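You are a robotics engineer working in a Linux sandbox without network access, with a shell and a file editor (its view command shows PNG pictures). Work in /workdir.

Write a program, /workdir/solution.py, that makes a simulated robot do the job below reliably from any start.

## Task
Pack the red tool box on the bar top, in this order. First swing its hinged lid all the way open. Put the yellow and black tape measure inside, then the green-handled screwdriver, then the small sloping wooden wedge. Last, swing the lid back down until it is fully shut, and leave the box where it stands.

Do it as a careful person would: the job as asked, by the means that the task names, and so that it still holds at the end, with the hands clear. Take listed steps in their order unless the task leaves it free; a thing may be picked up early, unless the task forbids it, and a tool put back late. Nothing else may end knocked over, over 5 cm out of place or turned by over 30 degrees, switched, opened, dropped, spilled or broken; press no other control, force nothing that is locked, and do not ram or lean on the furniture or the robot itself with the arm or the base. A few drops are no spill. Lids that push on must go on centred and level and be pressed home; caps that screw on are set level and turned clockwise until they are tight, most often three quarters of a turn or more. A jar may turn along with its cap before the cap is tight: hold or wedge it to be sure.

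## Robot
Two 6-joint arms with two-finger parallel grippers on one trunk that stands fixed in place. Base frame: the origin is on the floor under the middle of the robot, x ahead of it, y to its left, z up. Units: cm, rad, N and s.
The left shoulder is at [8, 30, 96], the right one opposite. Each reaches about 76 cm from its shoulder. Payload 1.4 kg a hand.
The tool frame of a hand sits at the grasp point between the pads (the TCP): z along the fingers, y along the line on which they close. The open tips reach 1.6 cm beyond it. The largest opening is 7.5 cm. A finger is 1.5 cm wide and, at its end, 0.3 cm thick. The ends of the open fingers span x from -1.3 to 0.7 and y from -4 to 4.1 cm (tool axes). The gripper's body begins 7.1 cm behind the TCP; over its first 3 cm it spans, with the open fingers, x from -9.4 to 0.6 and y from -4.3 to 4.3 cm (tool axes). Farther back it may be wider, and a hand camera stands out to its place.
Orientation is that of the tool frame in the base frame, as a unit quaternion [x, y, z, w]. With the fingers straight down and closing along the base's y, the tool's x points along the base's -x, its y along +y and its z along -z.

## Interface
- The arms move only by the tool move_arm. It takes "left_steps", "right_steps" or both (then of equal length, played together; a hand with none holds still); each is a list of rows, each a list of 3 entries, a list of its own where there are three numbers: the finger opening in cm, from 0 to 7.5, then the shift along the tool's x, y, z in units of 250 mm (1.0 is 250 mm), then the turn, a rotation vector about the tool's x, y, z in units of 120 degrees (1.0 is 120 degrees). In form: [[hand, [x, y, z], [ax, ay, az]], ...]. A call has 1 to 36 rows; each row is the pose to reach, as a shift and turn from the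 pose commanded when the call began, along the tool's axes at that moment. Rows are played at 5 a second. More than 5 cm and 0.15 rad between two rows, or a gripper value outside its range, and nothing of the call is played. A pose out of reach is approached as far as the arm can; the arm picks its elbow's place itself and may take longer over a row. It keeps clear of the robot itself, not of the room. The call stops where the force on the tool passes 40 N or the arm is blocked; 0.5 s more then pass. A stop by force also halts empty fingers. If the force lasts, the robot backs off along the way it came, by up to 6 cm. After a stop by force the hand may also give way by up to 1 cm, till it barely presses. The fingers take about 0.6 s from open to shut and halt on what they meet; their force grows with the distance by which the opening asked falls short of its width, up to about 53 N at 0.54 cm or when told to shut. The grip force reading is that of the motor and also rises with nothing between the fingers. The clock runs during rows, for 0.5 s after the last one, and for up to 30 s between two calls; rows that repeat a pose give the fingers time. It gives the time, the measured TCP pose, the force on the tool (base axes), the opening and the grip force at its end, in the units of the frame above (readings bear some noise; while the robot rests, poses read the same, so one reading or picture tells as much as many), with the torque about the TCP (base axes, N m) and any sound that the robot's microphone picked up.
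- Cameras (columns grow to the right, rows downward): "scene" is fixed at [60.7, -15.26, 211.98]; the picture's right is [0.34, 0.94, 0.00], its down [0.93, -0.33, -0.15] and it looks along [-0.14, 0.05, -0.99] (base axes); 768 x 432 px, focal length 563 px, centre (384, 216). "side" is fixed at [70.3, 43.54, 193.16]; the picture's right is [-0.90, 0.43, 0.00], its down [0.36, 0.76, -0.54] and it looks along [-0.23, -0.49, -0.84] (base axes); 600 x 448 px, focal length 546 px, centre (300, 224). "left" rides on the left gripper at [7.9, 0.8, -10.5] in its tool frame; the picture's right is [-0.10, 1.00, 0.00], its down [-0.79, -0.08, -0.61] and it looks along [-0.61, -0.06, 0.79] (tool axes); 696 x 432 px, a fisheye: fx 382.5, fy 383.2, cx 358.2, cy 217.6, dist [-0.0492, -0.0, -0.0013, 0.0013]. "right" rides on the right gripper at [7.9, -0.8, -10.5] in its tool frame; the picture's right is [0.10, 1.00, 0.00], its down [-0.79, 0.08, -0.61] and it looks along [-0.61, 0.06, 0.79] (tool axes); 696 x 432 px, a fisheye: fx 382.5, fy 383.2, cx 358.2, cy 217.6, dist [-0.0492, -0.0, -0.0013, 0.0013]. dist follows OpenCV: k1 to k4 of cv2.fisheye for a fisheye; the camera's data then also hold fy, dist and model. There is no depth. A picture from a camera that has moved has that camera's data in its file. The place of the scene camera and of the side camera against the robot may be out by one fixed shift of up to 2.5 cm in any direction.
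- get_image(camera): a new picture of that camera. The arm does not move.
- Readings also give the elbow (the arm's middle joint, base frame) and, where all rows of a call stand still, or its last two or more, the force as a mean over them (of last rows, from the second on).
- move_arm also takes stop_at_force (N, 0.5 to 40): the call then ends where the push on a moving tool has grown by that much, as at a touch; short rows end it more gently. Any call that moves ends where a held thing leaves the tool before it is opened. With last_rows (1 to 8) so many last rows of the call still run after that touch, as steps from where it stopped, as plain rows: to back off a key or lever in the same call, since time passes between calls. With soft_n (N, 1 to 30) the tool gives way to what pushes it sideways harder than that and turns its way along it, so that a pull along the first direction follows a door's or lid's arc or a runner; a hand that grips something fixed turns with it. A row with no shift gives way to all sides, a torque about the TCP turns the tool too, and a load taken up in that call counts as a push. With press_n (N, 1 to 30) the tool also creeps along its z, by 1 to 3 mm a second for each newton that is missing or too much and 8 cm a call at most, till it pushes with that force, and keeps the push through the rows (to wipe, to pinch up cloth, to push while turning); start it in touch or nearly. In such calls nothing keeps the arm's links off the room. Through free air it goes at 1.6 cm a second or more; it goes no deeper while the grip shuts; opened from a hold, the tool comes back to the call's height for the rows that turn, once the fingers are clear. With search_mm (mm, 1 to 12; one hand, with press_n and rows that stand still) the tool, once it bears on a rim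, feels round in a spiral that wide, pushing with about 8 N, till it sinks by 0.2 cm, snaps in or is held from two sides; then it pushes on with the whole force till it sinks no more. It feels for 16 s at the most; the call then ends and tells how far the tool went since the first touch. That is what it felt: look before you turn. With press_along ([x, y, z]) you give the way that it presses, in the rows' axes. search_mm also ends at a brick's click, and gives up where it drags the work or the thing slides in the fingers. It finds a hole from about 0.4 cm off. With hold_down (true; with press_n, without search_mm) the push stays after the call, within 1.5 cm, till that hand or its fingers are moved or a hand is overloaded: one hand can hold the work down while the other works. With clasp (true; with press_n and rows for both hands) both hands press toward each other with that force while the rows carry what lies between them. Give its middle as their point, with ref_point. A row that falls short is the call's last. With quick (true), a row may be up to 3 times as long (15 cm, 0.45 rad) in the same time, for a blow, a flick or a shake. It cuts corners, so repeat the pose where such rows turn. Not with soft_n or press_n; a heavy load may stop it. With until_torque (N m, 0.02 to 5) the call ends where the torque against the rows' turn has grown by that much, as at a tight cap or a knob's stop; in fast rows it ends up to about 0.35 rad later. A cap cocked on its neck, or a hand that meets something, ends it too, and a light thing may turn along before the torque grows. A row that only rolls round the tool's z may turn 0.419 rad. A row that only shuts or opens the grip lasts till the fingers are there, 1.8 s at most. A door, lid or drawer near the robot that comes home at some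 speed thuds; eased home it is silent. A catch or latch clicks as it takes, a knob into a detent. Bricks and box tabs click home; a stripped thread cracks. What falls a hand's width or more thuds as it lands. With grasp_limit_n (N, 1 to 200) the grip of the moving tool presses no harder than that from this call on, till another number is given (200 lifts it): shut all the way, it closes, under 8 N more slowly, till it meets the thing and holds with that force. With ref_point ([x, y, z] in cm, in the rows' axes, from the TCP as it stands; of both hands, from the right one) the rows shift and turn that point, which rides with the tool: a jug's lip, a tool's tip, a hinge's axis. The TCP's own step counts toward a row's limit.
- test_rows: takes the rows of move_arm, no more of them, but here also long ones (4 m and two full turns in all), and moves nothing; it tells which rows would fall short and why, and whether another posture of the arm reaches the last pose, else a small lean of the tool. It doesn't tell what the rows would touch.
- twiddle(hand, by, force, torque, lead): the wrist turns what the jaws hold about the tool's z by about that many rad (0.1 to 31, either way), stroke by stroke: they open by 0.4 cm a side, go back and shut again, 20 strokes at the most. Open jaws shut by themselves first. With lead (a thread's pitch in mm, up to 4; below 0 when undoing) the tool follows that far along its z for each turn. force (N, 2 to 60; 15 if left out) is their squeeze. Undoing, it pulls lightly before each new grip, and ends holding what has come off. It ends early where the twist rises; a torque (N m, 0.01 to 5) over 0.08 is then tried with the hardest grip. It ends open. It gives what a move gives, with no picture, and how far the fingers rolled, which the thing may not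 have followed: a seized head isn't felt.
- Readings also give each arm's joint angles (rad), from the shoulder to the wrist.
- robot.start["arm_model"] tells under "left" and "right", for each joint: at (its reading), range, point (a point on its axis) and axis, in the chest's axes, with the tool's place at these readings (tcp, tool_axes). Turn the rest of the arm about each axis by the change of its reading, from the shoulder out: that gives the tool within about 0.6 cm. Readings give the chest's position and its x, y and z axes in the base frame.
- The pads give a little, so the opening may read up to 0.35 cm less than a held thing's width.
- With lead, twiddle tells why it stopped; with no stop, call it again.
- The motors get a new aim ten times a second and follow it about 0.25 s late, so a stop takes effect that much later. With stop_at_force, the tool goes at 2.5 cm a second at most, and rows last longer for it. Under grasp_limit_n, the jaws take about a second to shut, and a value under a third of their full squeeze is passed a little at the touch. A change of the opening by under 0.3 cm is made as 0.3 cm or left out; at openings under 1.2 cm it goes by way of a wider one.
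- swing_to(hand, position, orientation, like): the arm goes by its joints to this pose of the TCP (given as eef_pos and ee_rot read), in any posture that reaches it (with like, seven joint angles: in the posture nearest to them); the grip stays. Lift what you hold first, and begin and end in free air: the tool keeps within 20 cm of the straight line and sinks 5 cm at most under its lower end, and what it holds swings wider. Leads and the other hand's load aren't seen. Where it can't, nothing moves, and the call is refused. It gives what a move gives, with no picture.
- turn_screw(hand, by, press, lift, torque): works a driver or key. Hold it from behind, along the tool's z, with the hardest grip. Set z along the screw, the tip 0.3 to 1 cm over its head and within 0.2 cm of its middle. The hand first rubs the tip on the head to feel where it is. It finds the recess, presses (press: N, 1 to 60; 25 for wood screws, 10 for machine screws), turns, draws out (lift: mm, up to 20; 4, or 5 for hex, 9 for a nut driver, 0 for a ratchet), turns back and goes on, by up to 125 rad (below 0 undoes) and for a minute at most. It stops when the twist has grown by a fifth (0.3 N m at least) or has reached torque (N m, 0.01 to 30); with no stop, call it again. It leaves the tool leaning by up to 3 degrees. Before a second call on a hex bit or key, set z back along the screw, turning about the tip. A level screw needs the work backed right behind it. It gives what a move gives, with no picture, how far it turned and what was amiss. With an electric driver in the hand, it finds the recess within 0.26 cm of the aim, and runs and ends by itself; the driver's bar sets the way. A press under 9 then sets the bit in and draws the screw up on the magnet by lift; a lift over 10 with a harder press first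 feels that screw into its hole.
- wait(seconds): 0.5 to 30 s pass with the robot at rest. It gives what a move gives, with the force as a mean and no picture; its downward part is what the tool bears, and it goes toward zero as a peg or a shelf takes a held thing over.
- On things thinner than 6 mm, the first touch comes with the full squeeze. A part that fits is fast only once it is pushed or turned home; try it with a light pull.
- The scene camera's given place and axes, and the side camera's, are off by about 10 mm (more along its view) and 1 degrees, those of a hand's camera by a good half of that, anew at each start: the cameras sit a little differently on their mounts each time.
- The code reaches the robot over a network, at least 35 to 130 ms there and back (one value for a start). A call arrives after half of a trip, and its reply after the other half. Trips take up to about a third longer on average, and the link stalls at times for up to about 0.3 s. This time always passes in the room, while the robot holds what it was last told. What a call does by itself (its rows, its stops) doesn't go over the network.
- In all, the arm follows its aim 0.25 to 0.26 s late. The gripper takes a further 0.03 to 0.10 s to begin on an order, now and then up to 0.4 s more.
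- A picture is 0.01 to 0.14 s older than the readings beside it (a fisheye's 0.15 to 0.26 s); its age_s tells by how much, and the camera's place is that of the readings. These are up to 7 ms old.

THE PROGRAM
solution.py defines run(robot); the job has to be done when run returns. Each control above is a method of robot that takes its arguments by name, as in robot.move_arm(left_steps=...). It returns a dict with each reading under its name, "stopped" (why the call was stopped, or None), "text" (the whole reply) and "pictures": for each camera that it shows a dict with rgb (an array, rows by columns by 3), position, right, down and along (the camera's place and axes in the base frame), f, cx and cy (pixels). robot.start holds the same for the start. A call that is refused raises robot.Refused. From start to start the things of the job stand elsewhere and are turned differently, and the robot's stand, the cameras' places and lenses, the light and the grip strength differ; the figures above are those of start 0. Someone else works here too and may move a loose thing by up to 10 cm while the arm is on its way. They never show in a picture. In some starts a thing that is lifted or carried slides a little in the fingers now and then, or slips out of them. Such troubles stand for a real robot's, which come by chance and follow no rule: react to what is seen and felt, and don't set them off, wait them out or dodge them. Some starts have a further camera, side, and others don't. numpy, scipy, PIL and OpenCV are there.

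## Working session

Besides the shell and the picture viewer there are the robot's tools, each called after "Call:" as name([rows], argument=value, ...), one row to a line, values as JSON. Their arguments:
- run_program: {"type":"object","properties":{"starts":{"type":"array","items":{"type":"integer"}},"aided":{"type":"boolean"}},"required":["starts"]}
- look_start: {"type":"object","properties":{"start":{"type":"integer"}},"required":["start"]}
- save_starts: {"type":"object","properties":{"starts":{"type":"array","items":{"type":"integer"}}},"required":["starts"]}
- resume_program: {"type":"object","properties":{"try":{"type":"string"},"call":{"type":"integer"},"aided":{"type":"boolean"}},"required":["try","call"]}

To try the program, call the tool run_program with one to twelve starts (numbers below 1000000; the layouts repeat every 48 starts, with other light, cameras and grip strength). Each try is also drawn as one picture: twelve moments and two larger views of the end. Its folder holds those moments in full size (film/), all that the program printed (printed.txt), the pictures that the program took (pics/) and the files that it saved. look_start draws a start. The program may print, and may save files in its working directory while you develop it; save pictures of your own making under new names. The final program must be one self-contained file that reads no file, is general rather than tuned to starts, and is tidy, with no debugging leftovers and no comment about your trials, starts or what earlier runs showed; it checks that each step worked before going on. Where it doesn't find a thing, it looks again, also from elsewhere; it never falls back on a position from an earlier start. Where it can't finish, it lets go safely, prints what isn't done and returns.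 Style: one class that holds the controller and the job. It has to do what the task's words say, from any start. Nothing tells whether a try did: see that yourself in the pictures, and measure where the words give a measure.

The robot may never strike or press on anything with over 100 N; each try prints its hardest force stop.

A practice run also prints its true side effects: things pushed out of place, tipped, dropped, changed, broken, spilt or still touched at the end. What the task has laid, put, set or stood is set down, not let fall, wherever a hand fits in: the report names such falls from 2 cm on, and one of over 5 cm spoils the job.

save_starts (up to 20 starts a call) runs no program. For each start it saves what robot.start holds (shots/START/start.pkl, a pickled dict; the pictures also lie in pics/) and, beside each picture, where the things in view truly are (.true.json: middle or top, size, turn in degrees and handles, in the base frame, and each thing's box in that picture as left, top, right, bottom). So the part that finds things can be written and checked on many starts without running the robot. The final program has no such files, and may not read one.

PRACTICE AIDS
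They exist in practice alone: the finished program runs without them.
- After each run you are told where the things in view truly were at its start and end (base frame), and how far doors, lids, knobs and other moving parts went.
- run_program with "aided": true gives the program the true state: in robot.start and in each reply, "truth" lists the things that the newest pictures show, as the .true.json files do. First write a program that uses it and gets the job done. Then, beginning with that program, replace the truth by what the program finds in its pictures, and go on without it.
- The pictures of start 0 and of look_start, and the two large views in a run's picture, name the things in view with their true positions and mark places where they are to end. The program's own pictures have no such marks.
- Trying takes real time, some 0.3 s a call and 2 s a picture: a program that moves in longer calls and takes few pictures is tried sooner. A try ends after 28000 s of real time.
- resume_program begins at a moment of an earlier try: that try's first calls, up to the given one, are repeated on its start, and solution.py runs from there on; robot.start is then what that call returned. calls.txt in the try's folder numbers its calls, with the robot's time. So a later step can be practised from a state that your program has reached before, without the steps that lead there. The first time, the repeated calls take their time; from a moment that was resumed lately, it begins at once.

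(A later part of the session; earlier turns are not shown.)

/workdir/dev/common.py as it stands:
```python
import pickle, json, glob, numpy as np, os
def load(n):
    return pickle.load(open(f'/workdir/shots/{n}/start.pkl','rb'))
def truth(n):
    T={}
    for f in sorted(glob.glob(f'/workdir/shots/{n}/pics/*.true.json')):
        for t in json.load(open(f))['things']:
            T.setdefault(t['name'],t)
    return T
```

```bash
cd /workdir/dev; cat > list2.py <<'E'
from common import *
np.set_printoptions(precision=2,suppress=True)
for n in range(48):
    s=load(n);T=truth(n);P=s['pictures']
    print(n,s['left_eef_pos'], s['right_eef_pos'], s['chest position'], s['chest axes'][0], P['scene']['position'],P['scene']['along'],P['scene']['rgb'].shape, P['scene']['f'],'|',P['side']['position'],P['side']['f'])
print(set(str([truth(n)[k].get('size') for k in ('tool box','tape measure','cross head screwdriver','pine wedge')]) for n in range(48)))
print(set(str(truth(n)['tool box']['foot_top_z']) for n in range(48)))
for n in range(48):
    T=truth(n)
    for k in ('plywood offcut','pine lath'):
        if k in T: print(n,k,T[k]['centre'],T[k]['size'],T[k]['yaw'],T[k]['foot_top_z'])
E
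python3 list2.py
python3 - <<'E'
from common import *
from PIL import Image, ImageDraw
for cam in ('scene','side'):
  for g in range(4):
    ims=[Image.fromarray(load(n)['pictures'][cam]['rgb']) for n in range(g*12,g*12+12)]
    w,h=(640,360) if cam=='scene' else (480,358)
    cols=3 if cam=='scene' else 4
    M=Image.new('RGB',(w*cols,h*(12//cols)))
    for i,im in enumerate(ims):
        im=im.resize((w,h));ImageDraw.Draw(im).text((5,5),str(g*12+i),fill=(255,0,255))
        M.paste(im,((i%cols)*w,(i//cols)*h))
    M.save(f'/workdir/dev/m_{cam}{g}.jpg',quality=90)
E
```

```text
0 [30.35, 29.96, 103.14] [23.67, -46.29, 103.44] [-0.0, 0.0, 95.99] [1.0, 0.0, 0.0] [ 60.7  -15.26 211.98] [-0.14  0.05 -0.99] (432, 768, 3) 562.8 | [ 70.3   43.54 193.16] 546.2
1 [30.64, 29.83, 88.49] [30.64, -29.91, 88.45] [-0.0, -0.0, 96.0] [1.0, 0.0, 0.0] [ 61.46  -5.6  203.89] [-0.08  0.08 -0.99] (432, 768, 3) 490.9 | [ 27.39  64.73 169.19] 491.2
2 [30.56, 29.95, 103.32] [23.66, -46.31, 103.45] [-0.0, 0.0, 96.0] [1.0, 0.0, 0.0] [ 51.68 -19.57 205.58] [-0.11  0.13 -0.99] (432, 768, 3) 511.2 | [ 71.83  42.1  187.77] 499.9
3 [39.79, 30.16, 88.63] [39.75, -30.19, 88.53] [-0.0, 0.02, 95.99] [1.0, 0.0, 0.0] [ 74.75  -9.46 206.72] [-0.12  0.02 -0.99] (432, 768, 3) 533.1 | [ 94.35  60.07 172.23] 521.3
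4 [30.69, 29.94, 88.48] [30.5, -29.89, 88.42] [-0.01, 0.01, 96.0] [1.0, 0.0, 0.0] [ 19.98  -7.52 199.1 ] [ 0.38  0.06 -0.92] (432, 768, 3) 593.5 | [ 72.14  21.25 199.17] 551.9
5 [30.62, 29.77, 88.49] [30.71, -29.83, 88.45] [-0.01, -0.0, 96.01] [1.0, 0.0, 0.0] [ 37.93  34.73 202.2 ] [ 0.04 -0.31 -0.95] (432, 768, 3) 400.2 | [ 30.43 -27.44 202.17] 388.4
6 [30.32, 29.81, 89.43] [30.7, -29.82, 88.42] [-0.01, 0.01, 95.98] [1.0, 0.0, 0.0] [ 60.74  -3.14 201.8 ] [-0.11  0.   -0.99] (432, 768, 3) 538.1 | [ 74.88  69.63 212.01] 615.4
7 [30.59, 29.83, 88.54] [30.75, -30.09, 88.48] [-0.0, -0.01, 95.99] [1.0, 0.0, 0.0] [ 69.41  80.62 151.43] [-0.24 -0.83 -0.5 ] (432, 768, 3) 412.7 | [ 18.87  -9.14 206.15] 529.3
8 [29.31, 37.78, 88.46] [30.43, -30.05, 88.4] [0.0, -0.02, 95.99] [1.0, 0.0, 0.0] [ 22.24 -25.88 206.78] [ 0.2   0.19 -0.96] (432, 768, 3) 564.0 | [ 74.31  11.66 206.91] 615.4
9 [29.98, 24.36, 88.47] [30.48, -30.1, 88.36] [0.01, 0.0, 95.99] [1.0, 0.0, 0.0] [ 35.58  73.4  147.86] [ 0.07 -0.89 -0.46] (432, 768, 3) 411.7 | [ 76.15  14.02 202.97] 615.4
10 [30.74, 30.17, 88.42] [30.6, -29.85, 88.41] [0.01, 0.0, 96.0] [1.0, 0.0, 0.0] [  7.46 128.69 143.23] [ 0.31 -0.91 -0.27] (432, 768, 3) 593.5 | [ 15.33   1.98 202.16] 524.5
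11 [30.6, 29.8, 88.53] [30.75, -29.95, 88.45] [0.0, 0.01, 96.02] [1.0, 0.0, 0.0] [ 69.5   -0.04 205.49] [-0.23 -0.04 -0.97] (432, 768, 3) 585.9 | [ 77.38  66.88 165.28] 474.7
12 [30.69, 29.8, 88.5] [30.39, -29.96, 88.47] [-0.01, -0.0, 96.0] [1.0, 0.0, 0.0] [ 83.09  69.45 151.38] [-0.45 -0.77 -0.45] (432, 768, 3) 481.0 | [ 68.66  -0.6  208.86] 588.8
13 [30.58, 29.8, 88.52] [30.79, -29.86, 88.46] [0.0, 0.0, 96.01] [1.0, 0.0, 0.0] [ 62.32   7.61 208.26] [-0.15 -0.04 -0.99] (432, 768, 3) 561.3 | [ 67.11  69.52 179.7 ] 479.5
14 [30.68, 29.78, 88.5] [39.72, -29.84, 88.39] [-0.01, -0.01, 96.01] [1.0, 0.0, 0.0] [ 82.87  16.96 204.88] [-0.35 -0.22 -0.91] (432, 768, 3) 593.5 | [ 26.28   4.72 204.74] 606.8
15 [39.46, 29.84, 88.96] [39.77, -29.8, 88.4] [-0.01, -0.01, 96.0] [1.0, 0.0, 0.0] [ 70.51  -8.42 207.49] [-0.13  0.04 -0.99] (432, 768, 3) 480.7 | [ 66.65  71.24 172.86] 453.7
16 [30.84, 30.14, 88.48] [30.74, -29.79, 88.49] [-0.02, -0.0, 96.01] [1.0, 0.0, 0.0] [ 84.57  10.1  199.65] [-0.37 -0.02 -0.93] (432, 768, 3) 530.9 | [ 19.49  13.74 199.57] 585.0
17 [30.63, 29.79, 88.46] [39.7, -29.76, 88.42] [-0.01, 0.0, 96.0] [1.0, 0.0, 0.0] [ 41.89   4.11 204.5 ] [ 0.17 -0.04 -0.99] (432, 768, 3) 593.5 | [ 26.12  71.34 158.25] 422.7
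18 [30.54, 24.51, 103.43] [23.68, -46.34, 103.49] [0.0, 0.0, 96.0] [1.0, 0.0, 0.0] [ 75.12   9.62 203.96] [-0.33 -0.12 -0.94] (432, 768, 3) 593.5 | [ 19.61  -6.25 203.83] 612.3
19 [30.27, 29.81, 89.07] [30.57, -29.99, 88.41] [-0.0, 0.02, 95.99] [1.0, 0.0, 0.0] [ 80.3  154.03 183.36] [-0.2  -0.87 -0.45] (432, 768, 3) 593.5 | [ 49.79 -12.47 213.14] 420.1
20 [23.62, 46.23, 103.39] [30.59, -29.8, 88.43] [-0.01, 0.01, 96.01] [1.0, 0.0, 0.0] [ 55.9   38.   202.32] [-0.15 -0.39 -0.91] (432, 768, 3) 513.5 | [ 39.28 -31.9  202.12] 464.9
21 [30.66, 29.84, 88.51] [30.73, -29.94, 88.47] [0.0, 0.01, 95.99] [1.0, 0.0, 0.0] [ 26.28 -11.82 200.29] [ 0.2   0.14 -0.97] (432, 768, 3) 549.9 | [ 67.73  29.43 200.37] 548.6
22 [30.48, 29.8, 89.04] [30.65, -29.95, 88.46] [-0.01, -0.01, 96.02] [1.0, 0.0, 0.0] [ -9.58 101.14 139.3 ] [ 0.54 -0.8  -0.26] (432, 768, 3) 593.5 | [ 46.19  17.54 203.57] 441.2
23 [31.01, 30.29, 88.68] [30.85, -30.04, 88.46] [-0.01, -0.0, 96.01] [1.0, 0.0, 0.0] [-36.75 144.47 162.52] [ 0.51 -0.8  -0.31] (432, 768, 3) 593.5 | [ 71.08  38.09 204.29] 613.9
24 [30.59, 30.18, 88.45] [30.63, -29.98, 88.43] [0.01, -0.0, 96.01] [1.0, 0.0, 0.0] [ 56.97   2.29 212.  ] [-0.12  0.03 -0.99] (432, 768, 3) 466.1 | [ 75.68  67.99 180.87] 532.3
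25 [39.72, 30.25, 88.51] [30.55, -30.2, 88.4] [-0.01, 0.0, 96.01] [1.0, 0.0, 0.0] [ 53.07 -13.62 206.9 ] [ 0.09  0.04 -1.  ] (432, 768, 3) 367.0 | [ 66.67  68.13 165.42] 456.4
26 [30.64, 30.21, 88.57] [39.88, -30.3, 88.48] [0.02, -0.03, 96.01] [1.0, 0.0, 0.0] [ 96.42  75.09 152.75] [-0.47 -0.77 -0.43] (432, 768, 3) 520.6 | [ 36.32  -1.92 208.75] 615.4
27 [30.82, 29.76, 88.55] [30.89, -29.9, 88.46] [-0.0, 0.01, 96.01] [1.0, 0.0, 0.0] [-51.53 105.6  178.29] [ 0.63 -0.64 -0.43] (432, 768, 3) 593.5 | [ 37.69 -10.22 205.42] 525.6
28 [30.61, 29.8, 88.48] [30.56, -29.82, 88.43] [0.01, -0.01, 96.0] [1.0, 0.0, 0.0] [ 11.3  108.09 162.16] [ 0.26 -0.86 -0.44] (432, 768, 3) 593.5 | [ 52.62 -19.05 208.28] 395.8
29 [30.6, 29.8, 88.48] [30.62, -29.75, 88.41] [-0.02, 0.02, 96.01] [1.0, 0.0, 0.0] [ 12.29 107.63 157.94] [ 0.36 -0.84 -0.41] (432, 768, 3) 583.0 | [ 44.    25.28 203.8 ] 444.7
30 [30.7, 29.82, 88.43] [30.3, -29.99, 88.41] [-0.01, 0.0, 95.99] [1.0, 0.0, 0.0] [ 69.44  21.51 199.59] [-0.28 -0.21 -0.94] (432, 768, 3) 567.9 | [ 12.31  38.53 182.9 ] 559.8
31 [30.55, 30.08, 103.32] [23.55, -46.04, 103.39] [-0.01, 0.01, 96.01] [1.0, 0.0, 0.0] [-27.69  83.45 150.57] [ 0.58 -0.75 -0.31] (432, 768, 3) 593.5 | [ 30.61 -24.65 203.18] 514.0
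32 [30.62, 30.19, 88.5] [30.64, -30.08, 88.43] [-0.02, 0.0, 96.02] [1.0, 0.0, 0.0] [ 39.55  24.01 209.6 ] [ 0.05 -0.12 -0.99] (432, 768, 3) 464.4 | [ 65.1   77.02 184.3 ] 511.7
33 [30.57, 29.93, 103.33] [23.67, -46.27, 103.46] [-0.02, 0.0, 96.0] [1.0, 0.0, 0.0] [ 54.88  27.15 207.08] [-0.15 -0.22 -0.96] (432, 768, 3) 487.5 | [ 26.67 -26.01 205.57] 490.1
34 [30.63, 29.82, 88.46] [30.62, -29.94, 88.47] [0.01, -0.02, 95.99] [1.0, 0.0, 0.0] [ 47.96  -5.69 210.02] [ 0.06  0.   -1.  ] (432, 768, 3) 593.5 | [ 19.25  42.29 186.5 ] 551.0
35 [30.58, 30.14, 88.51] [30.72, -29.81, 88.44] [-0.01, -0.0, 96.0] [1.0, 0.0, 0.0] [ -8.56 115.37 142.79] [ 0.43 -0.86 -0.27] (432, 768, 3) 593.5 | [ 36.29  34.49 201.79] 396.7
36 [30.51, 29.79, 88.46] [30.61, -30.01, 88.46] [-0.0, 0.02, 96.01] [1.0, 0.0, 0.0] [ 25.94  86.07 144.08] [ 0.25 -0.88 -0.4 ] (432, 768, 3) 429.7 | [ 39.25  31.97 202.18] 473.2
37 [30.65, 29.8, 88.47] [30.6, -29.79, 88.44] [0.02, 0.0, 96.0] [1.0, 0.0, 0.0] [ 88.21  80.24 147.47] [-0.41 -0.8  -0.43] (432, 768, 3) 445.5 | [ 48.76  -7.74 209.4 ] 405.4
38 [39.36, 30.24, 88.7] [30.55, -29.93, 88.37] [0.01, -0.01, 95.98] [1.0, 0.0, 0.0] [ 59.4  -16.36 208.29] [-0.07  0.04 -1.  ] (432, 768, 3) 424.3 | [ 89.62  59.44 170.57] 529.5
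39 [30.6, 30.0, 88.48] [30.63, -30.12, 88.41] [0.01, 0.01, 96.01] [1.0, 0.0, 0.0] [ -9.72  79.59 133.21] [ 0.64 -0.73 -0.25] (432, 768, 3) 483.8 | [ 65.88  14.35 211.52] 604.2
40 [30.45, 30.23, 88.61] [30.64, -29.85, 88.45] [0.0, -0.0, 96.0] [1.0, 0.0, 0.0] [ 16.91  24.44 206.71] [ 0.3  -0.07 -0.95] (432, 768, 3) 593.5 | [ 93.57  21.43 206.81] 596.9
41 [30.84, 30.21, 88.5] [30.67, -30.05, 88.45] [-0.01, 0.01, 96.0] [1.0, 0.0, 0.0] [ 18.53 117.32 162.88] [ 0.26 -0.85 -0.45] (432, 768, 3) 593.5 | [ 73.06  12.41 205.77] 601.4
42 [30.57, 30.23, 88.48] [30.76, -29.87, 88.47] [-0.01, 0.01, 95.99] [1.0, 0.0, 0.0] [-15.29  83.24 147.1 ] [ 0.66 -0.66 -0.36] (432, 768, 3) 526.1 | [ 35.77  39.91 211.71] 493.0
43 [30.18, 30.13, 88.73] [30.82, -29.84, 88.48] [0.01, -0.01, 95.99] [1.0, 0.0, 0.0] [ 85.93  76.27 148.62] [-0.44 -0.78 -0.44] (432, 768, 3) 460.1 | [ 46.6   26.56 200.78] 493.5
44 [31.07, 29.64, 88.74] [30.59, -29.88, 88.45] [-0.0, 0.0, 96.02] [1.0, 0.0, 0.0] [ 86.3   84.74 148.49] [-0.39 -0.8  -0.44] (432, 768, 3) 442.1 | [ 53.51  35.86 204.11] 446.6
45 [39.72, 30.27, 88.59] [39.79, -29.97, 88.46] [-0.01, -0.0, 95.99] [1.0, 0.0, 0.0] [ 71.04 -10.95 208.9 ] [-0.1   0.06 -0.99] (432, 768, 3) 534.7 | [ 25.57  58.67 169.51] 419.9
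46 [39.9, 29.73, 88.54] [39.66, -29.81, 88.42] [0.01, 0.01, 96.0] [1.0, 0.0, 0.0] [ -0.39  92.25 164.64] [ 0.47 -0.75 -0.47] (432, 768, 3) 561.1 | [ 92.6   -2.22 199.44] 554.4
47 [30.63, 30.18, 103.29] [23.64, -46.3, 103.45] [0.0, 0.0, 96.0] [1.0, 0.0, 0.0] [ 63.87  81.31 147.28] [-0.23 -0.86 -0.45] (432, 768, 3) 421.6 | [ 44.82  19.48 206.14] 477.7
{'[[40.0, 20.8, 12.3], [8.2, 7.2, 4.4], [22.0, 2.6, 2.6], [11.0, 3.6, 5.0]]'}
{'[89.5, 101.8]'}
0 pine lath [58.8, 47.5, 89.7] [30.5, 3.6, 0.5] -97.0 [89.5, 90.0]
23 plywood offcut [67.5, -55.5, 90.4] [20.0, 62.0, 1.9] -87.0 [89.5, 91.4]
31 pine lath [58.8, 47.5, 89.7] [30.5, 3.6, 0.5] -97.0 [89.5, 90.0]
32 plywood offcut [67.5, -54.7, 90.4] [20.0, 62.0, 1.9] -87.0 [89.5, 91.4]
47 plywood offcut [62.5, -63.8, 90.4] [20.0, 62.0, 1.9] -87.0 [89.5, 91.4]
```

View /workdir/dev/m_scene0.jpg

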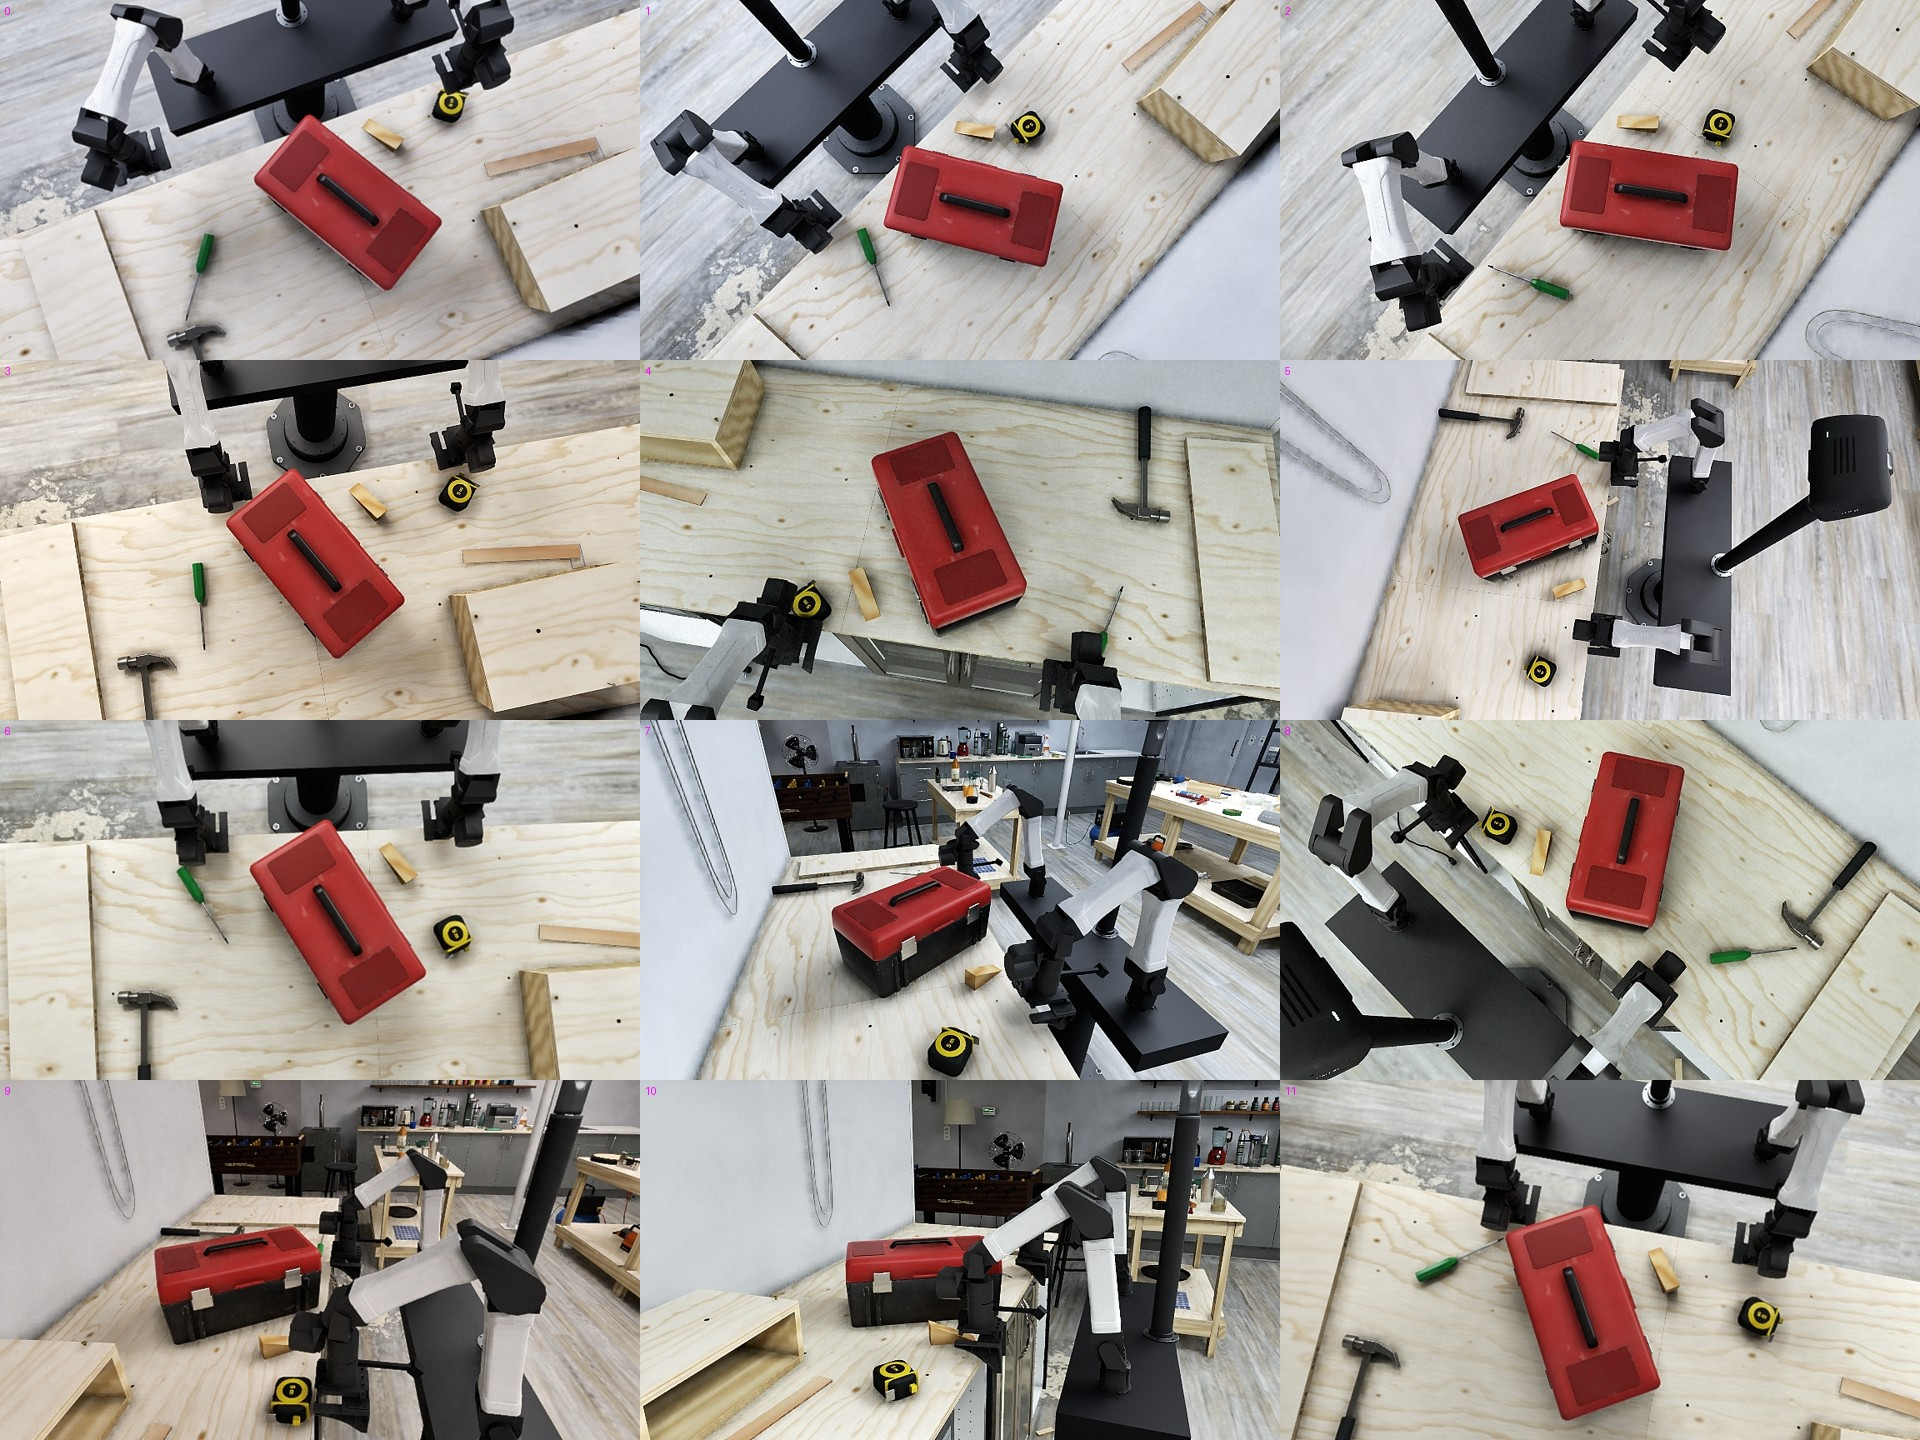

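View /workdir/dev/m_side0.jpg

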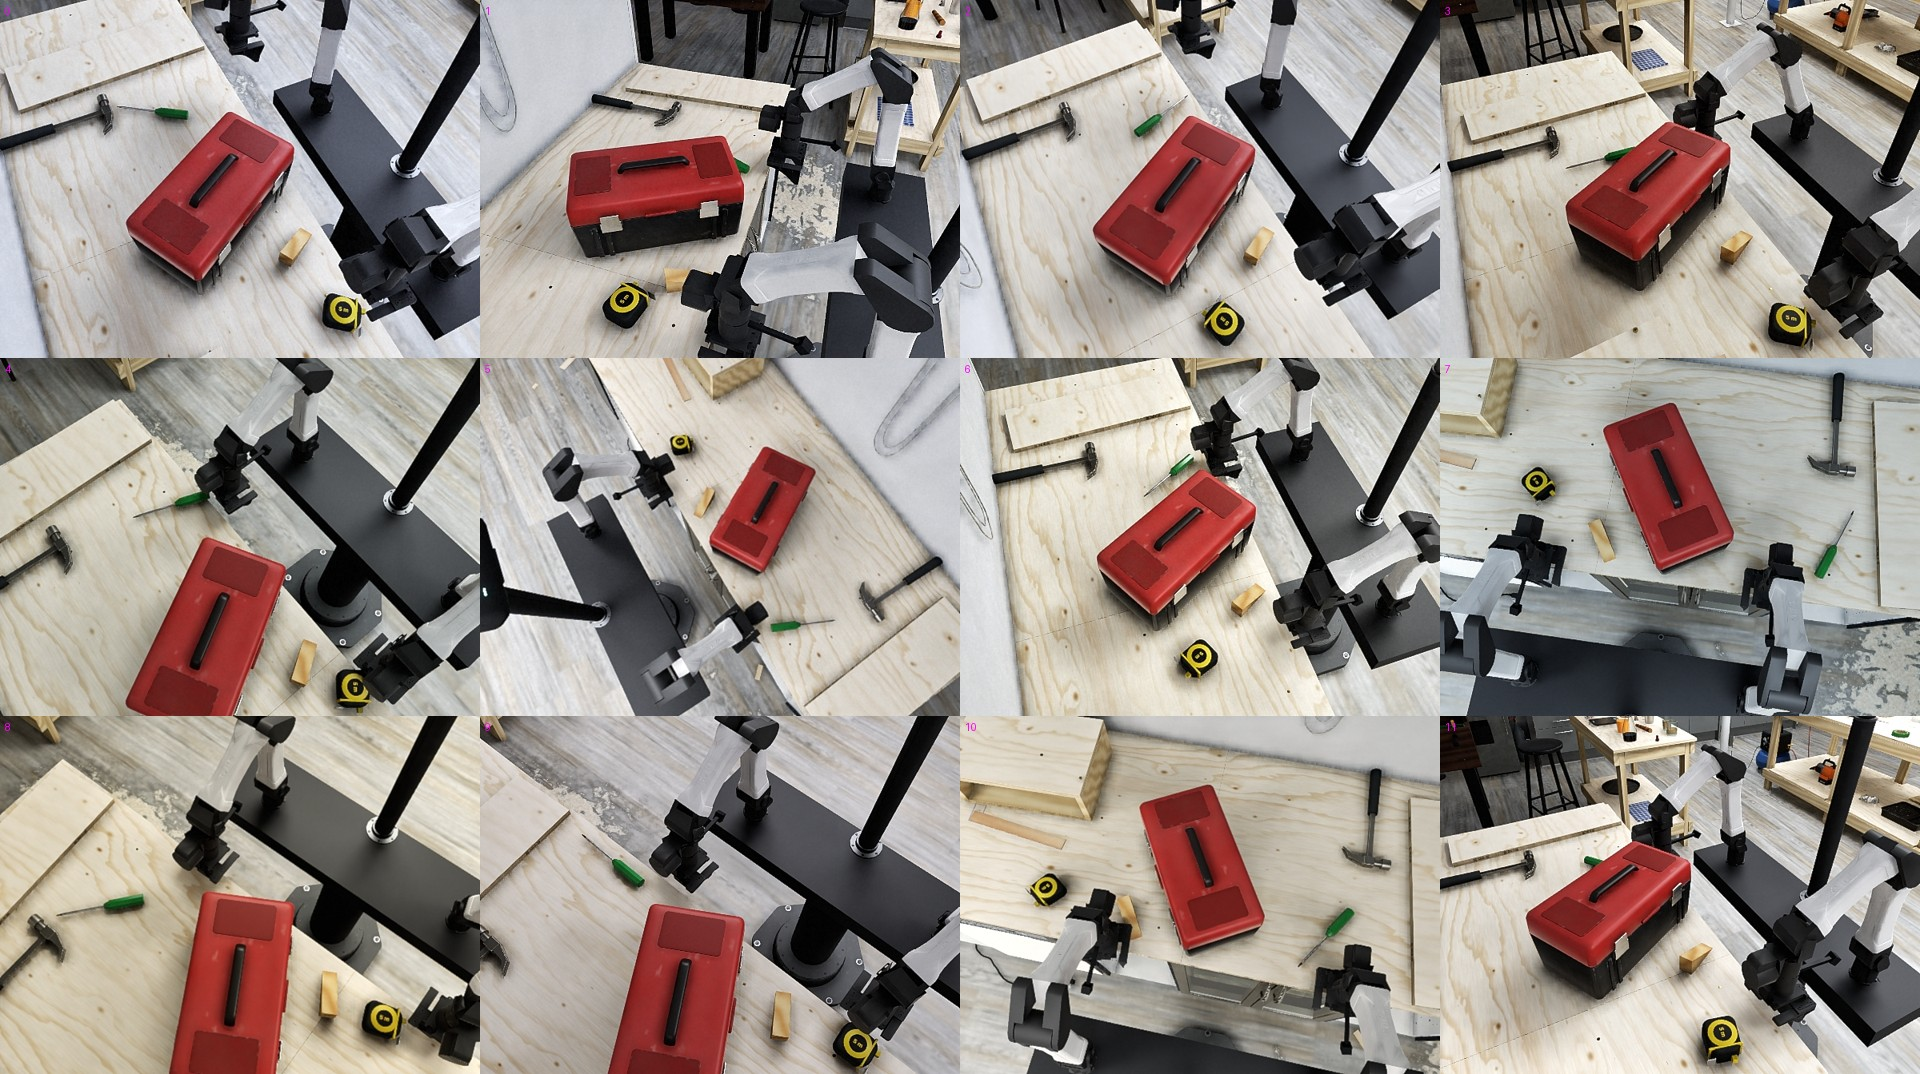

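```bash
cd /workdir/dev; python3 - <<'E'
from common import *
from PIL import Image
def crop(n,cam,box,k=4):
    im=Image.fromarray(load(n)['pictures'][cam]['rgb']).crop(box)
    return im.resize((im.width*k,im.height*k),Image.BICUBIC)
M=Image.new('RGB',(1920,1440))
M.paste(crop(9,'scene',(170,150,410,330)),(0,0))
M.paste(crop(7,'scene',(210,160,450,340)),(960,0))
M.paste(crop(10,'scene',(220,150,460,330)),(0,720))
M.paste(crop(19,'scene',(250,100,490,280)),(960,720))
M.save('c.jpg',quality=92)
E
```

```text
(no output)
```

View /workdir/dev/c.jpg

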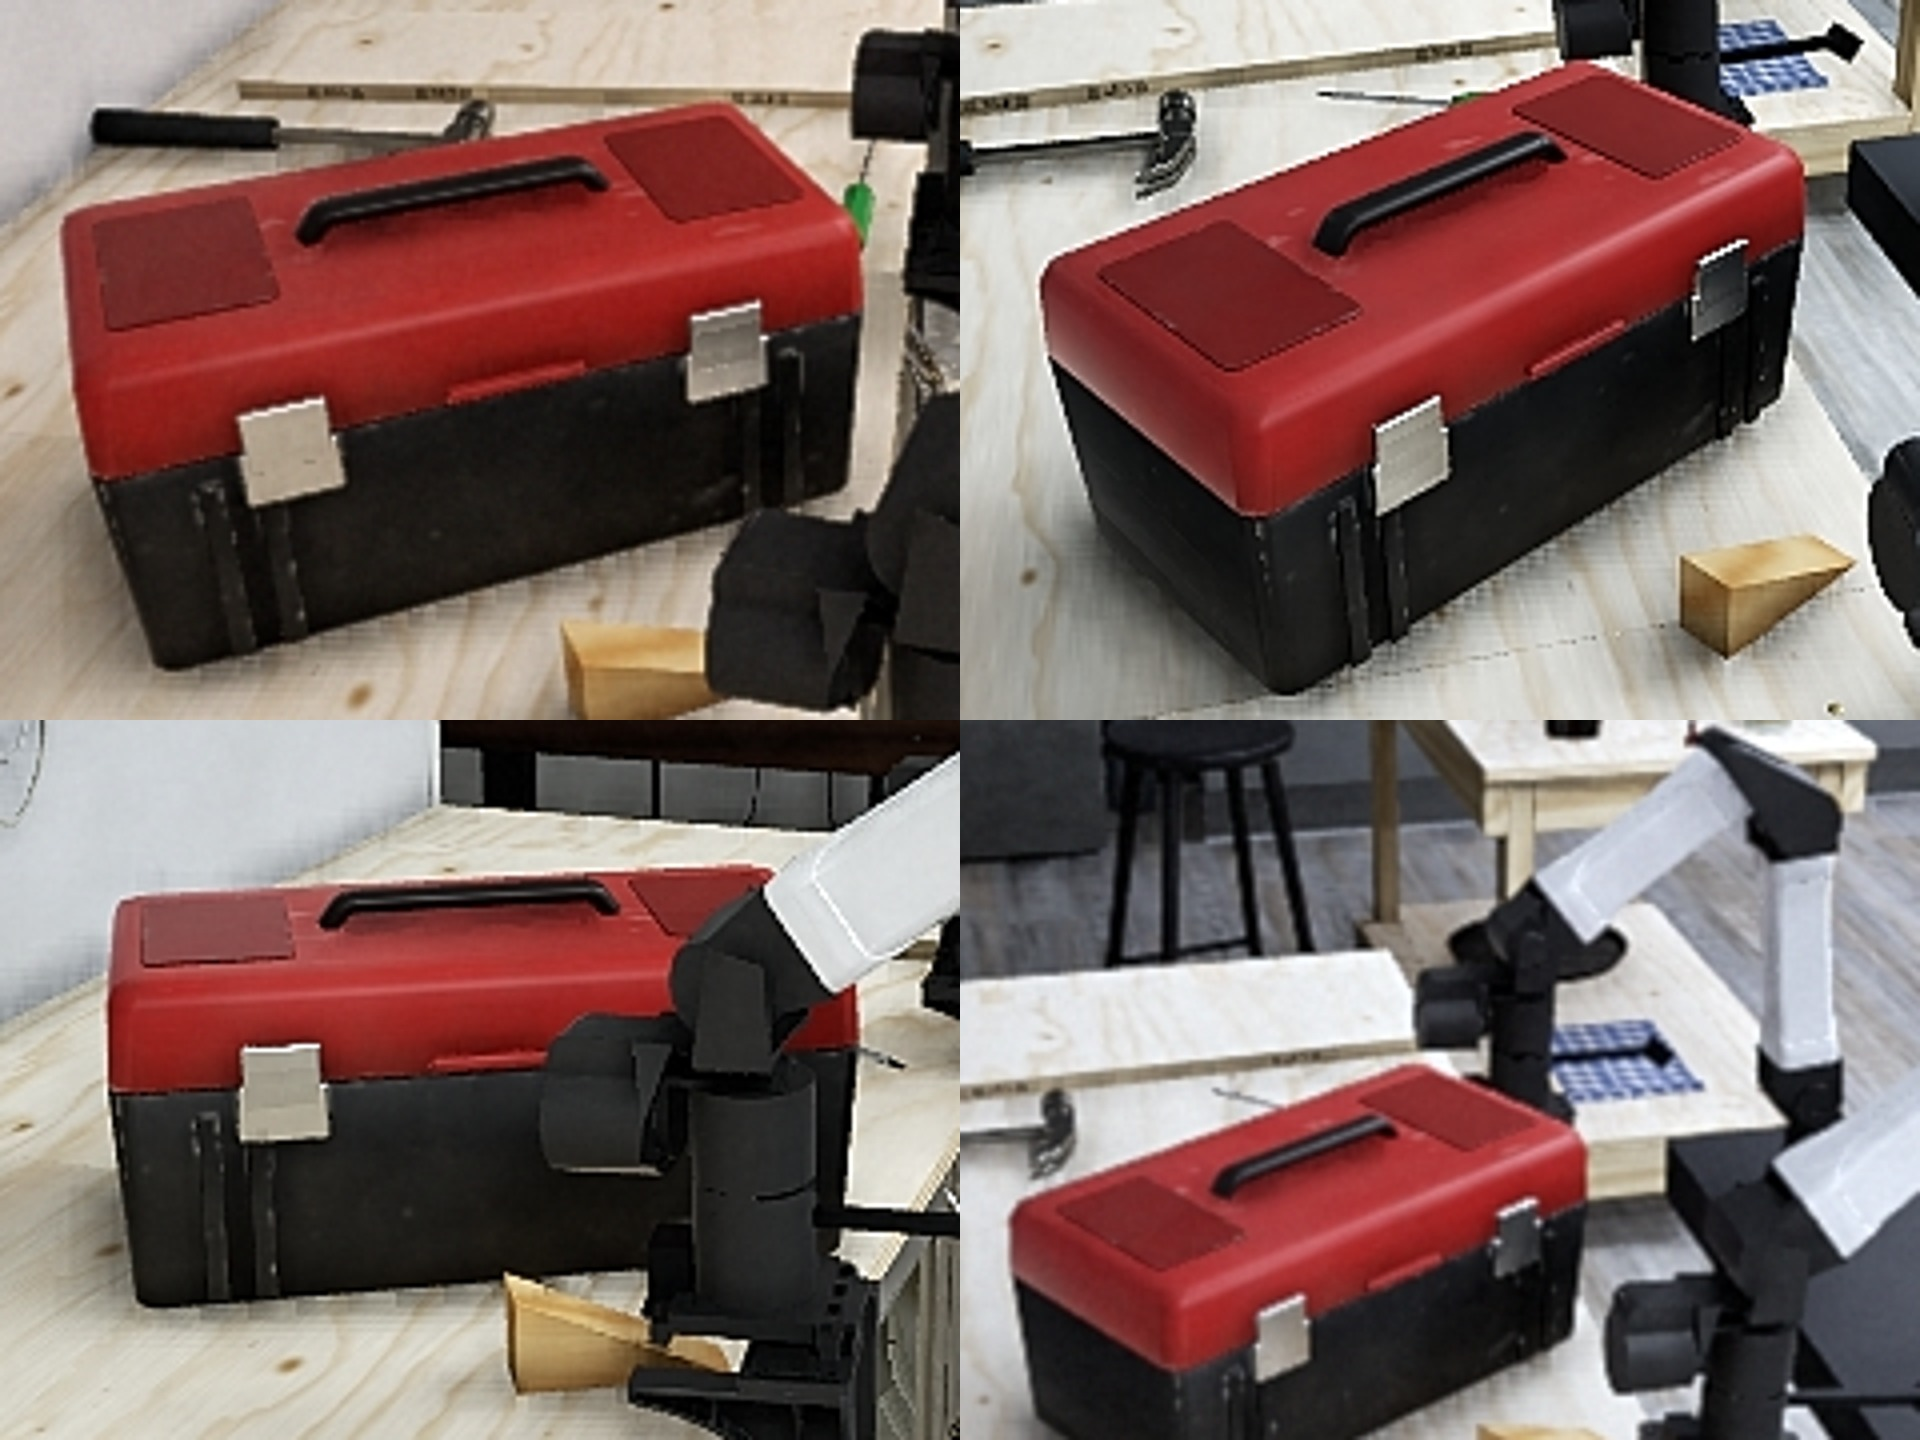

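```bash
cd /workdir/dev; cat > kin0.py <<'E'
from common import *
from scipy.spatial.transform import Rotation as Rot
np.set_printoptions(precision=3,suppress=True,linewidth=160)
def zero(m):
    P=np.array(m['point'],float);A=np.array(m['axis'],float);q=np.array(m['at'])
    tcp=np.array(m['tcp']);R=np.array(m['tool_axes']).T
    for i in range(7):
        if i==2: continue
        a=A[i]/np.linalg.norm(A[i]);r=Rot.from_rotvec(a*(tgt[i]-q[i])).as_matrix();c=P[i].copy()
        P[i+1:]=(P[i+1:]-c)@r.T+c;A[i+1:]=A[i+1:]@r.T;tcp=r@(tcp-c)+c;R=r@R
    return P,A,tcp,R
tgt=[0,0,0,np.pi/2,0,np.pi/2,0]
for n in (0,1,8):
  for h in ('left','right'):
    P,A,t,R=zero(load(n)['arm_model'][h])
    print(n,h);print(np.c_[P,A]);print(t,R.round(3).tolist())
E
python3 kin0.py | head -40; python3 -c "
from common import *
print(load(1)['arm_model']['left']['range'],load(1)['arm_model']['right']['range'], load(1).keys())"
```

```text
0 left
[[ 6.    30.    -4.09   0.     0.    -1.   ]
 [ 8.    29.999  0.    -0.     1.     0.   ]
 [ 8.    29.999  0.     0.     0.     0.   ]
 [ 7.999 29.999 26.4   -0.     1.     0.   ]
 [32.499 30.002 32.397 -0.     1.     0.   ]
 [39.897 29.999 36.346  0.    -0.     1.   ]
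 [43.43  30.001 32.402 -1.    -0.    -0.   ]]
[56.529 29.999 28.005] [[-0.0, -0.0, 1.0], [-0.0, 1.0, 0.0], [-1.0, -0.0, 0.0]]
0 right
[[  6.    -30.     -4.09    0.      0.      1.   ]
 [  8.004 -29.995  -0.     -0.      1.      0.   ]
 [  8.004 -29.995  -0.      0.      0.      0.   ]
 [  7.995 -29.998  26.397  -0.      1.     -0.   ]
 [ 32.501 -29.999  32.401  -0.      1.     -0.   ]
 [ 39.897 -29.999  36.35    0.      0.     -1.   ]
 [ 43.431 -30.     32.403   1.      0.      0.   ]]
[ 56.527 -30.     28.   ] [[0.0, -0.0, 1.0], [0.0, 1.0, 0.0], [-1.0, -0.0, 0.0]]
1 left
[[ 6.    30.    -4.09   0.     0.    -1.   ]
 [ 8.    29.998 -0.    -0.     1.     0.   ]
 [ 8.    29.998 -0.     0.     0.     0.   ]
 [ 7.997 29.993 26.401 -0.     1.    -0.   ]
 [32.503 29.996 32.403 -0.     1.    -0.   ]
 [39.899 30.002 36.353  0.     0.     1.   ]
 [43.433 29.997 32.399 -1.     0.     0.   ]]
[56.535 29.999 27.997] [[-0.0, 0.0, 1.0], [0.0, 1.0, -0.0], [-1.0, -0.0, -0.0]]
1 right
[[  6.    -30.     -4.09    0.      0.      1.   ]
 [  8.    -30.002  -0.      0.      1.      0.   ]
 [  8.    -30.002  -0.      0.      0.      0.   ]
 [  7.999 -30.002  26.405   0.      1.      0.   ]
 [ 32.503 -29.997  32.401   0.      1.      0.   ]
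 [ 39.905 -30.     36.349   0.     -0.     -1.   ]
 [ 43.433 -29.998  32.399   1.     -0.      0.   ]]
[ 56.53  -30.003  27.999] [[0.0, 0.0, 1.0], [0.0, 1.0, -0.0], [-1.0, 0.0, 0.0]]
8 left
[[ 6.    30.    -4.09   0.     0.    -1.   ]
 [ 8.001 29.998  0.    -0.     1.     0.   ]
 [ 8.001 29.998  0.     0.     0.     0.   ]
[[-2.58309, 3.01942], [-1.53589, 2.05949], [0.0, 0.0], [0.03491, 3.05433], [-1.53589, 1.53589], [0.03491, 3.10669], [-2.05949, 2.05949]] [[-2.58309, 3.01942], [-1.53589, 2.05949], [0.0, 0.0], [0.03491, 3.05433], [-1.53589, 1.53589], [0.03491, 3.10669], [-2.05949, 2.05949]] dict_keys(['stopped', 'text', 'clock', 'left_eef_pos', 'left_ee_rot', 'left_wrist_force', 'left_ft_torque', 'left_gripper_width', 'left_grip_force', 'left_joint angles', 'left_elbow', 'right_eef_pos', 'right_ee_rot', 'right_wrist_force', 'right_ft_torque', 'right_gripper_width', 'right_grip_force', 'right_joint angles', 'right_elbow', 'chest position', 'chest axes', 'pictures', 'arm_model'])
```

```bash
cd /workdir/dev; cat > lib0.py <<'E'
import numpy as np, json, pickle
from scipy.spatial.transform import Rotation as Rot, Slerp
np.set_printoptions(precision=2,suppress=True,linewidth=160)
SG={'left':-1,'right':1}
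LO=np.array([-2.583,-1.536,0.035,-1.536,0.035,-2.059]);HI=np.array([3.019,2.059,3.054,1.536,3.107,2.059])
def unit(v):
    v=np.asarray(v,float);return v/np.linalg.norm(v)
def pose(p,R):
    T=np.eye(4);T[:3,:3]=R;T[:3,3]=p;return T
def Rz(a): return Rot.from_rotvec([0,0,a]).as_matrix()
def Ry(a): return Rot.from_rotvec([0,a,0]).as_matrix()
def Rx(a): return Rot.from_rotvec([a,0,0]).as_matrix()
DOWN=np.diag([-1.,1,-1])
def ori(yaw,tilt,roll=0):
    "degrees; tilt from straight down toward heading yaw"
    return Rz(np.radians(yaw))@Ry(-np.radians(tilt))@DOWN@Rz(np.radians(roll))
R0=np.array([[0,0,1.],[0,1,0],[-1,0,0]])
def fk(h,q):
    s=SG[h];q=np.asarray(q)
    if len(q)==7:q=q[[0,1,3,4,5,6]]
    R=Rz(s*q[0]);p=np.array([6,-30*s,96.])+R@[2,0,0];pts=[p]
    R=R@Ry(q[1]);p=p+R@[0,0,26.4];pts.append(p)
    R=R@Ry(q[2]-np.pi/2);p=p+R@[24.5,0,6];pts.append(p)
    R=R@Ry(q[3]);p=p+R@[7.4,0,0];pts.append(p)
    R=R@Rz(-s*(q[4]-np.pi/2))@Rx(s*q[5]);p=p+R@[16.63,0,-4.4]
    return pose(p,R@R0),pts
def ik(h,T):
    s=SG[h];R=T[:3,:3];W=T[:3,3]-16.63*R[:,2]-4.4*R[:,0]-[6,-30*s,96]
    yaw=np.arctan2(W[1],W[0]);M=Rz(-yaw)@R@R0.T
    z=M[:,0];wy=np.arcsin(np.clip(z[1],-1,1));ph=np.arctan2(-z[2],z[0])
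    N=Rz(-wy)@Ry(-ph)@M;roll=np.arctan2(N[2,1],N[1,1])
    r=np.hypot(W[0],W[1])-2-7.4*np.cos(ph);u=W[2]+7.4*np.sin(ph)
    a,b=26.4,np.hypot(24.5,6);d=np.hypot(r,u)
    c=(d*d-a*a-b*b)/(2*a*b)
    if abs(c)>1: return None
    e=np.arccos(c)
    q2=np.arctan2(r,u)-np.arctan2(b*np.sin(e),a+b*np.cos(e))
    q4=e+np.arctan2(6,24.5)
    q5=ph-q2-(q4-np.pi/2)
    return np.array([s*yaw,q2,q4,q5,np.pi/2-s*wy,s*roll])
def ok(h,T,m=0.03):
    q=ik(h,T);return q is not None and (q>LO+m).all() and (q<HI-m).all()
class X:
    def __init__(s,robot):
        s.r=robot;s.last=robot.start
        s.cmd={h:s.meas(h) for h in SG};s.grip={h:robot.start[h+'_gripper_width'] for h in SG}
        s.truth={t['name']:t for t in robot.start.get('truth',[])}
        s.n=0
    def meas(s,h):
        return pose(s.last[h+'_eef_pos'],Rot.from_quat(s.last[h+'_ee_rot']).as_matrix())
    def rep(s,h,tag=''):
        m=s.meas(h);c=s.cmd[h]
        print(tag,h,'t',s.last['clock'],'pos',m[:3,3],'err',m[:3,3]-c[:3,3],'rot',np.degrees(Rot.from_matrix(m[:3,:3]@c[:3,:3].T).as_rotvec()),'F',s.last[h+'_wrist_force'],'w',s.last[h+'_gripper_width'],s.last[h+'_grip_force'],'stop',s.last['stopped'],'q',np.array(s.last[h+'_joint angles'])[[0,1,3,4,5,6]],flush=True)
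    def path(s,T0,Ts,step=3.,rs=0.12):
        out=[]
        for T in Ts:
            rv=Rot.from_matrix(T0[:3,:3].T@T[:3,:3]).as_rotvec()
            n=int(max(1,np.ceil(np.linalg.norm(T[:3,3]-T0[:3,3])/step),np.ceil(np.linalg.norm(rv)/rs)))
            for i in range(1,n+1):
                out.append(pose(T0[:3,3]+(T[:3,3]-T0[:3,3])*i/n,T0[:3,:3]@Rot.from_rotvec(rv*i/n).as_matrix()))
            T0=T
        return out
    def move(s,h,Ts,g=None,step=3.,rs=0.12,hold=0,tag='',**kw):
        if isinstance(Ts,np.ndarray) and Ts.ndim==2:Ts=[Ts]
        if g is not None:s.grip[h]=g
        P=s.path(s.cmd[h],Ts,step,rs);P+=[P[-1]]*hold
        bad=[i for i,T in enumerate(P) if not ok(h,T,0)]
        if bad:print('  own ik bad rows',bad,len(P))
        for k in range(0,len(P),36):
            inv=np.linalg.inv(s.cmd[h]);rows=[]
            for T in P[k:k+36]:
                D=inv@T
                rows.append([float(s.grip[h]),(D[:3,3]/25).tolist(),(Rot.from_matrix(D[:3,:3]).as_rotvec()/np.radians(120)).tolist()])
            s.last=s.r.move_arm(**{h+'_steps':rows},**kw)
            s.cmd[h]=P[k:k+36][-1]
            if s.last['stopped']:
                print(s.last['text']);s.rep(h,tag);s.cmd[h]=s.meas(h);return False
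        s.rep(h,tag);return True
    def pic(s,cam):
        r=s.r.get_image(camera=cam);s.last=r
        for t in r.get('truth',[]):s.truth[t['name']]=t
        s.n+=1
        pickle.dump(r,open('p%03d_%s.pkl'%(s.n,cam),'wb'))
        return r['pictures'][cam]
    def lid(s):
        s.pic('scene');print('   LID',s.truth['tool box lid']['now'],'box',s.truth['tool box']['centre'],s.truth['tool box']['yaw'])
    def boxframe(s):
        b=s.truth['tool box'];a=np.radians(b['yaw']+180)
        return pose([b['centre'][0],b['centre'][1],89.5],Rz(a))
E
python3 - <<'E'
from lib0 import *
from common import *
for n in (0,1,8):
  s=load(n)
  for h in SG:
    T,p=fk(h,s[h+'_joint angles']);print(T[:3,3],s[h+'_eef_pos'],ik(h,T),s[h+'_joint angles'],Rot.from_matrix(T[:3,:3]).as_quat().round(3),s[h+'_ee_rot'])
rng=np.random.default_rng(0)
for i in range(5):
    q=np.array([0,.5,1.5,0,1.57,0])+rng.uniform(-.8,.8,6);print(ik('left',fk('left',q)[0])-q,ik('right',fk('right',q)[0])-q)
E
cat > e1.py <<'E'
def run(robot):
    x=X(robot)
    print(robot.start.keys()); print([m for m in dir(robot) if not m.startswith('_')])
    B=x.boxframe()
    for h in SG:
        T=x.cmd[h].copy();T[:3,3]+=[-2,0,0];T2=pose([30,-30*SG[h],115],ori(0,25))
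        T1=T.copy();T1[2,3]=100
        x.move(h,[T,T1,T2],tag='up')
    print(x.last['text'],x.last.keys(),x.last['pictures'].keys())
    x.last=robot.wait(seconds=1);x.rep('left');x.rep('right')
    x.pic('left');print(x.last['text']);x.pic('right')
    # look at the other gripper
    x.move('left',pose([36,8,125],ori(-40,80)),tag='l')
    x.move('right',pose([30,-12,128],ori(70,55)),tag='r')
    x.pic('right');x.pic('left');x.pic('scene');x.pic('side')
    x.move('left',pose([36,8,125],ori(-40,80,90)),tag='l')
    x.pic('right');x.pic('scene');x.pic('side')
    x.move('right',pose([30,-30,115],ori(0,25)),tag='r')
    lip=(B@[0,10.75,13,1])[:3]
    R=ori(-50,55)
    x.move('left',pose(lip-R[:,2]*12+[0,0,2],R),tag='lip12')
    x.pic('left');x.pic('side')
    x.move('left',pose(lip-R[:,2]*4,R),tag='lip4')
    x.pic('left');x.pic('side')
    print(robot.test_rows(left_steps=[[7.5,[0,0,1.5],[0,0,0]]])['text'])
E
cat lib0.py e1.py > ../solution.py
```

```text
[ 30.33  29.95 103.14] [30.35, 29.96, 103.14] [ 0.01  0.09  1.53  1.54  1.57 -0.  ] [0.005, 0.087, 0.0, 1.532, 1.536, 1.574, -0.005] [ 0.01  1.    0.   -0.01] [0.005, 1.0, 0.002, -0.007]
[ 23.66 -46.28 103.43] [23.67, -46.29, 103.44] [-0.63  0.02  1.59  1.53  1.58 -0.63] [-0.632, 0.024, 0.0, 1.585, 1.529, 1.578, -0.627] [ 0.  1. -0. -0.] [0.003, 1.0, -0.004, -0.001]
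[30.63 29.86 88.47] [30.64, 29.83, 88.49] [ 0.    0.14  2.06  0.94  1.57 -0.  ] [0.003, 0.138, 0.0, 2.065, 0.935, 1.566, -0.003] [ 0.  1. -0.  0.] [0.004, 1.0, -0.003, 0.002]
[ 30.64 -29.94  88.42] [30.64, -29.91, 88.45] [ 0.    0.14  2.07  0.93  1.57 -0.  ] [0.005, 0.14, 0.0, 2.065, 0.934, 1.574, -0.003] [-0.  1. -0.  0.] [-0.004, 1.0, -0.002, 0.002]
[29.26 37.77 88.46] [29.31, 37.78, 88.46] [-0.27  0.13  2.08  0.93  1.58 -0.28] [-0.269, 0.126, 0.0, 2.079, 0.932, 1.576, -0.281] [0.01 1.   0.   0.  ] [0.006, 1.0, 0.003, 0.002]
[ 30.43 -30.03  88.41] [30.43, -30.05, 88.4] [-0.    0.14  2.07  0.94  1.57 -0.  ] [-0.002, 0.141, 0.0, 2.066, 0.941, 1.569, -0.002] [ 0.  1.  0. -0.] [0.0, 1.0, 0.001, -0.003]
[ 0. -0.  0.  0.  0. -0.] [ 0. -0.  0.  0.  0. -0.]
[-0. -0.  0. -0.  0. -0.] [-0. -0.  0. -0.  0. -0.]
[ 0.  0. -0.  0.  0. -0.] [ 0.  0. -0.  0.  0. -0.]
[ 0. -0.  0. -0.  0. -0.] [ 0. -0.  0. -0.  0. -0.]
[ 0.  0.  0. -0.  0.  0.] [ 0.  0.  0. -0.  0.  0.]
```

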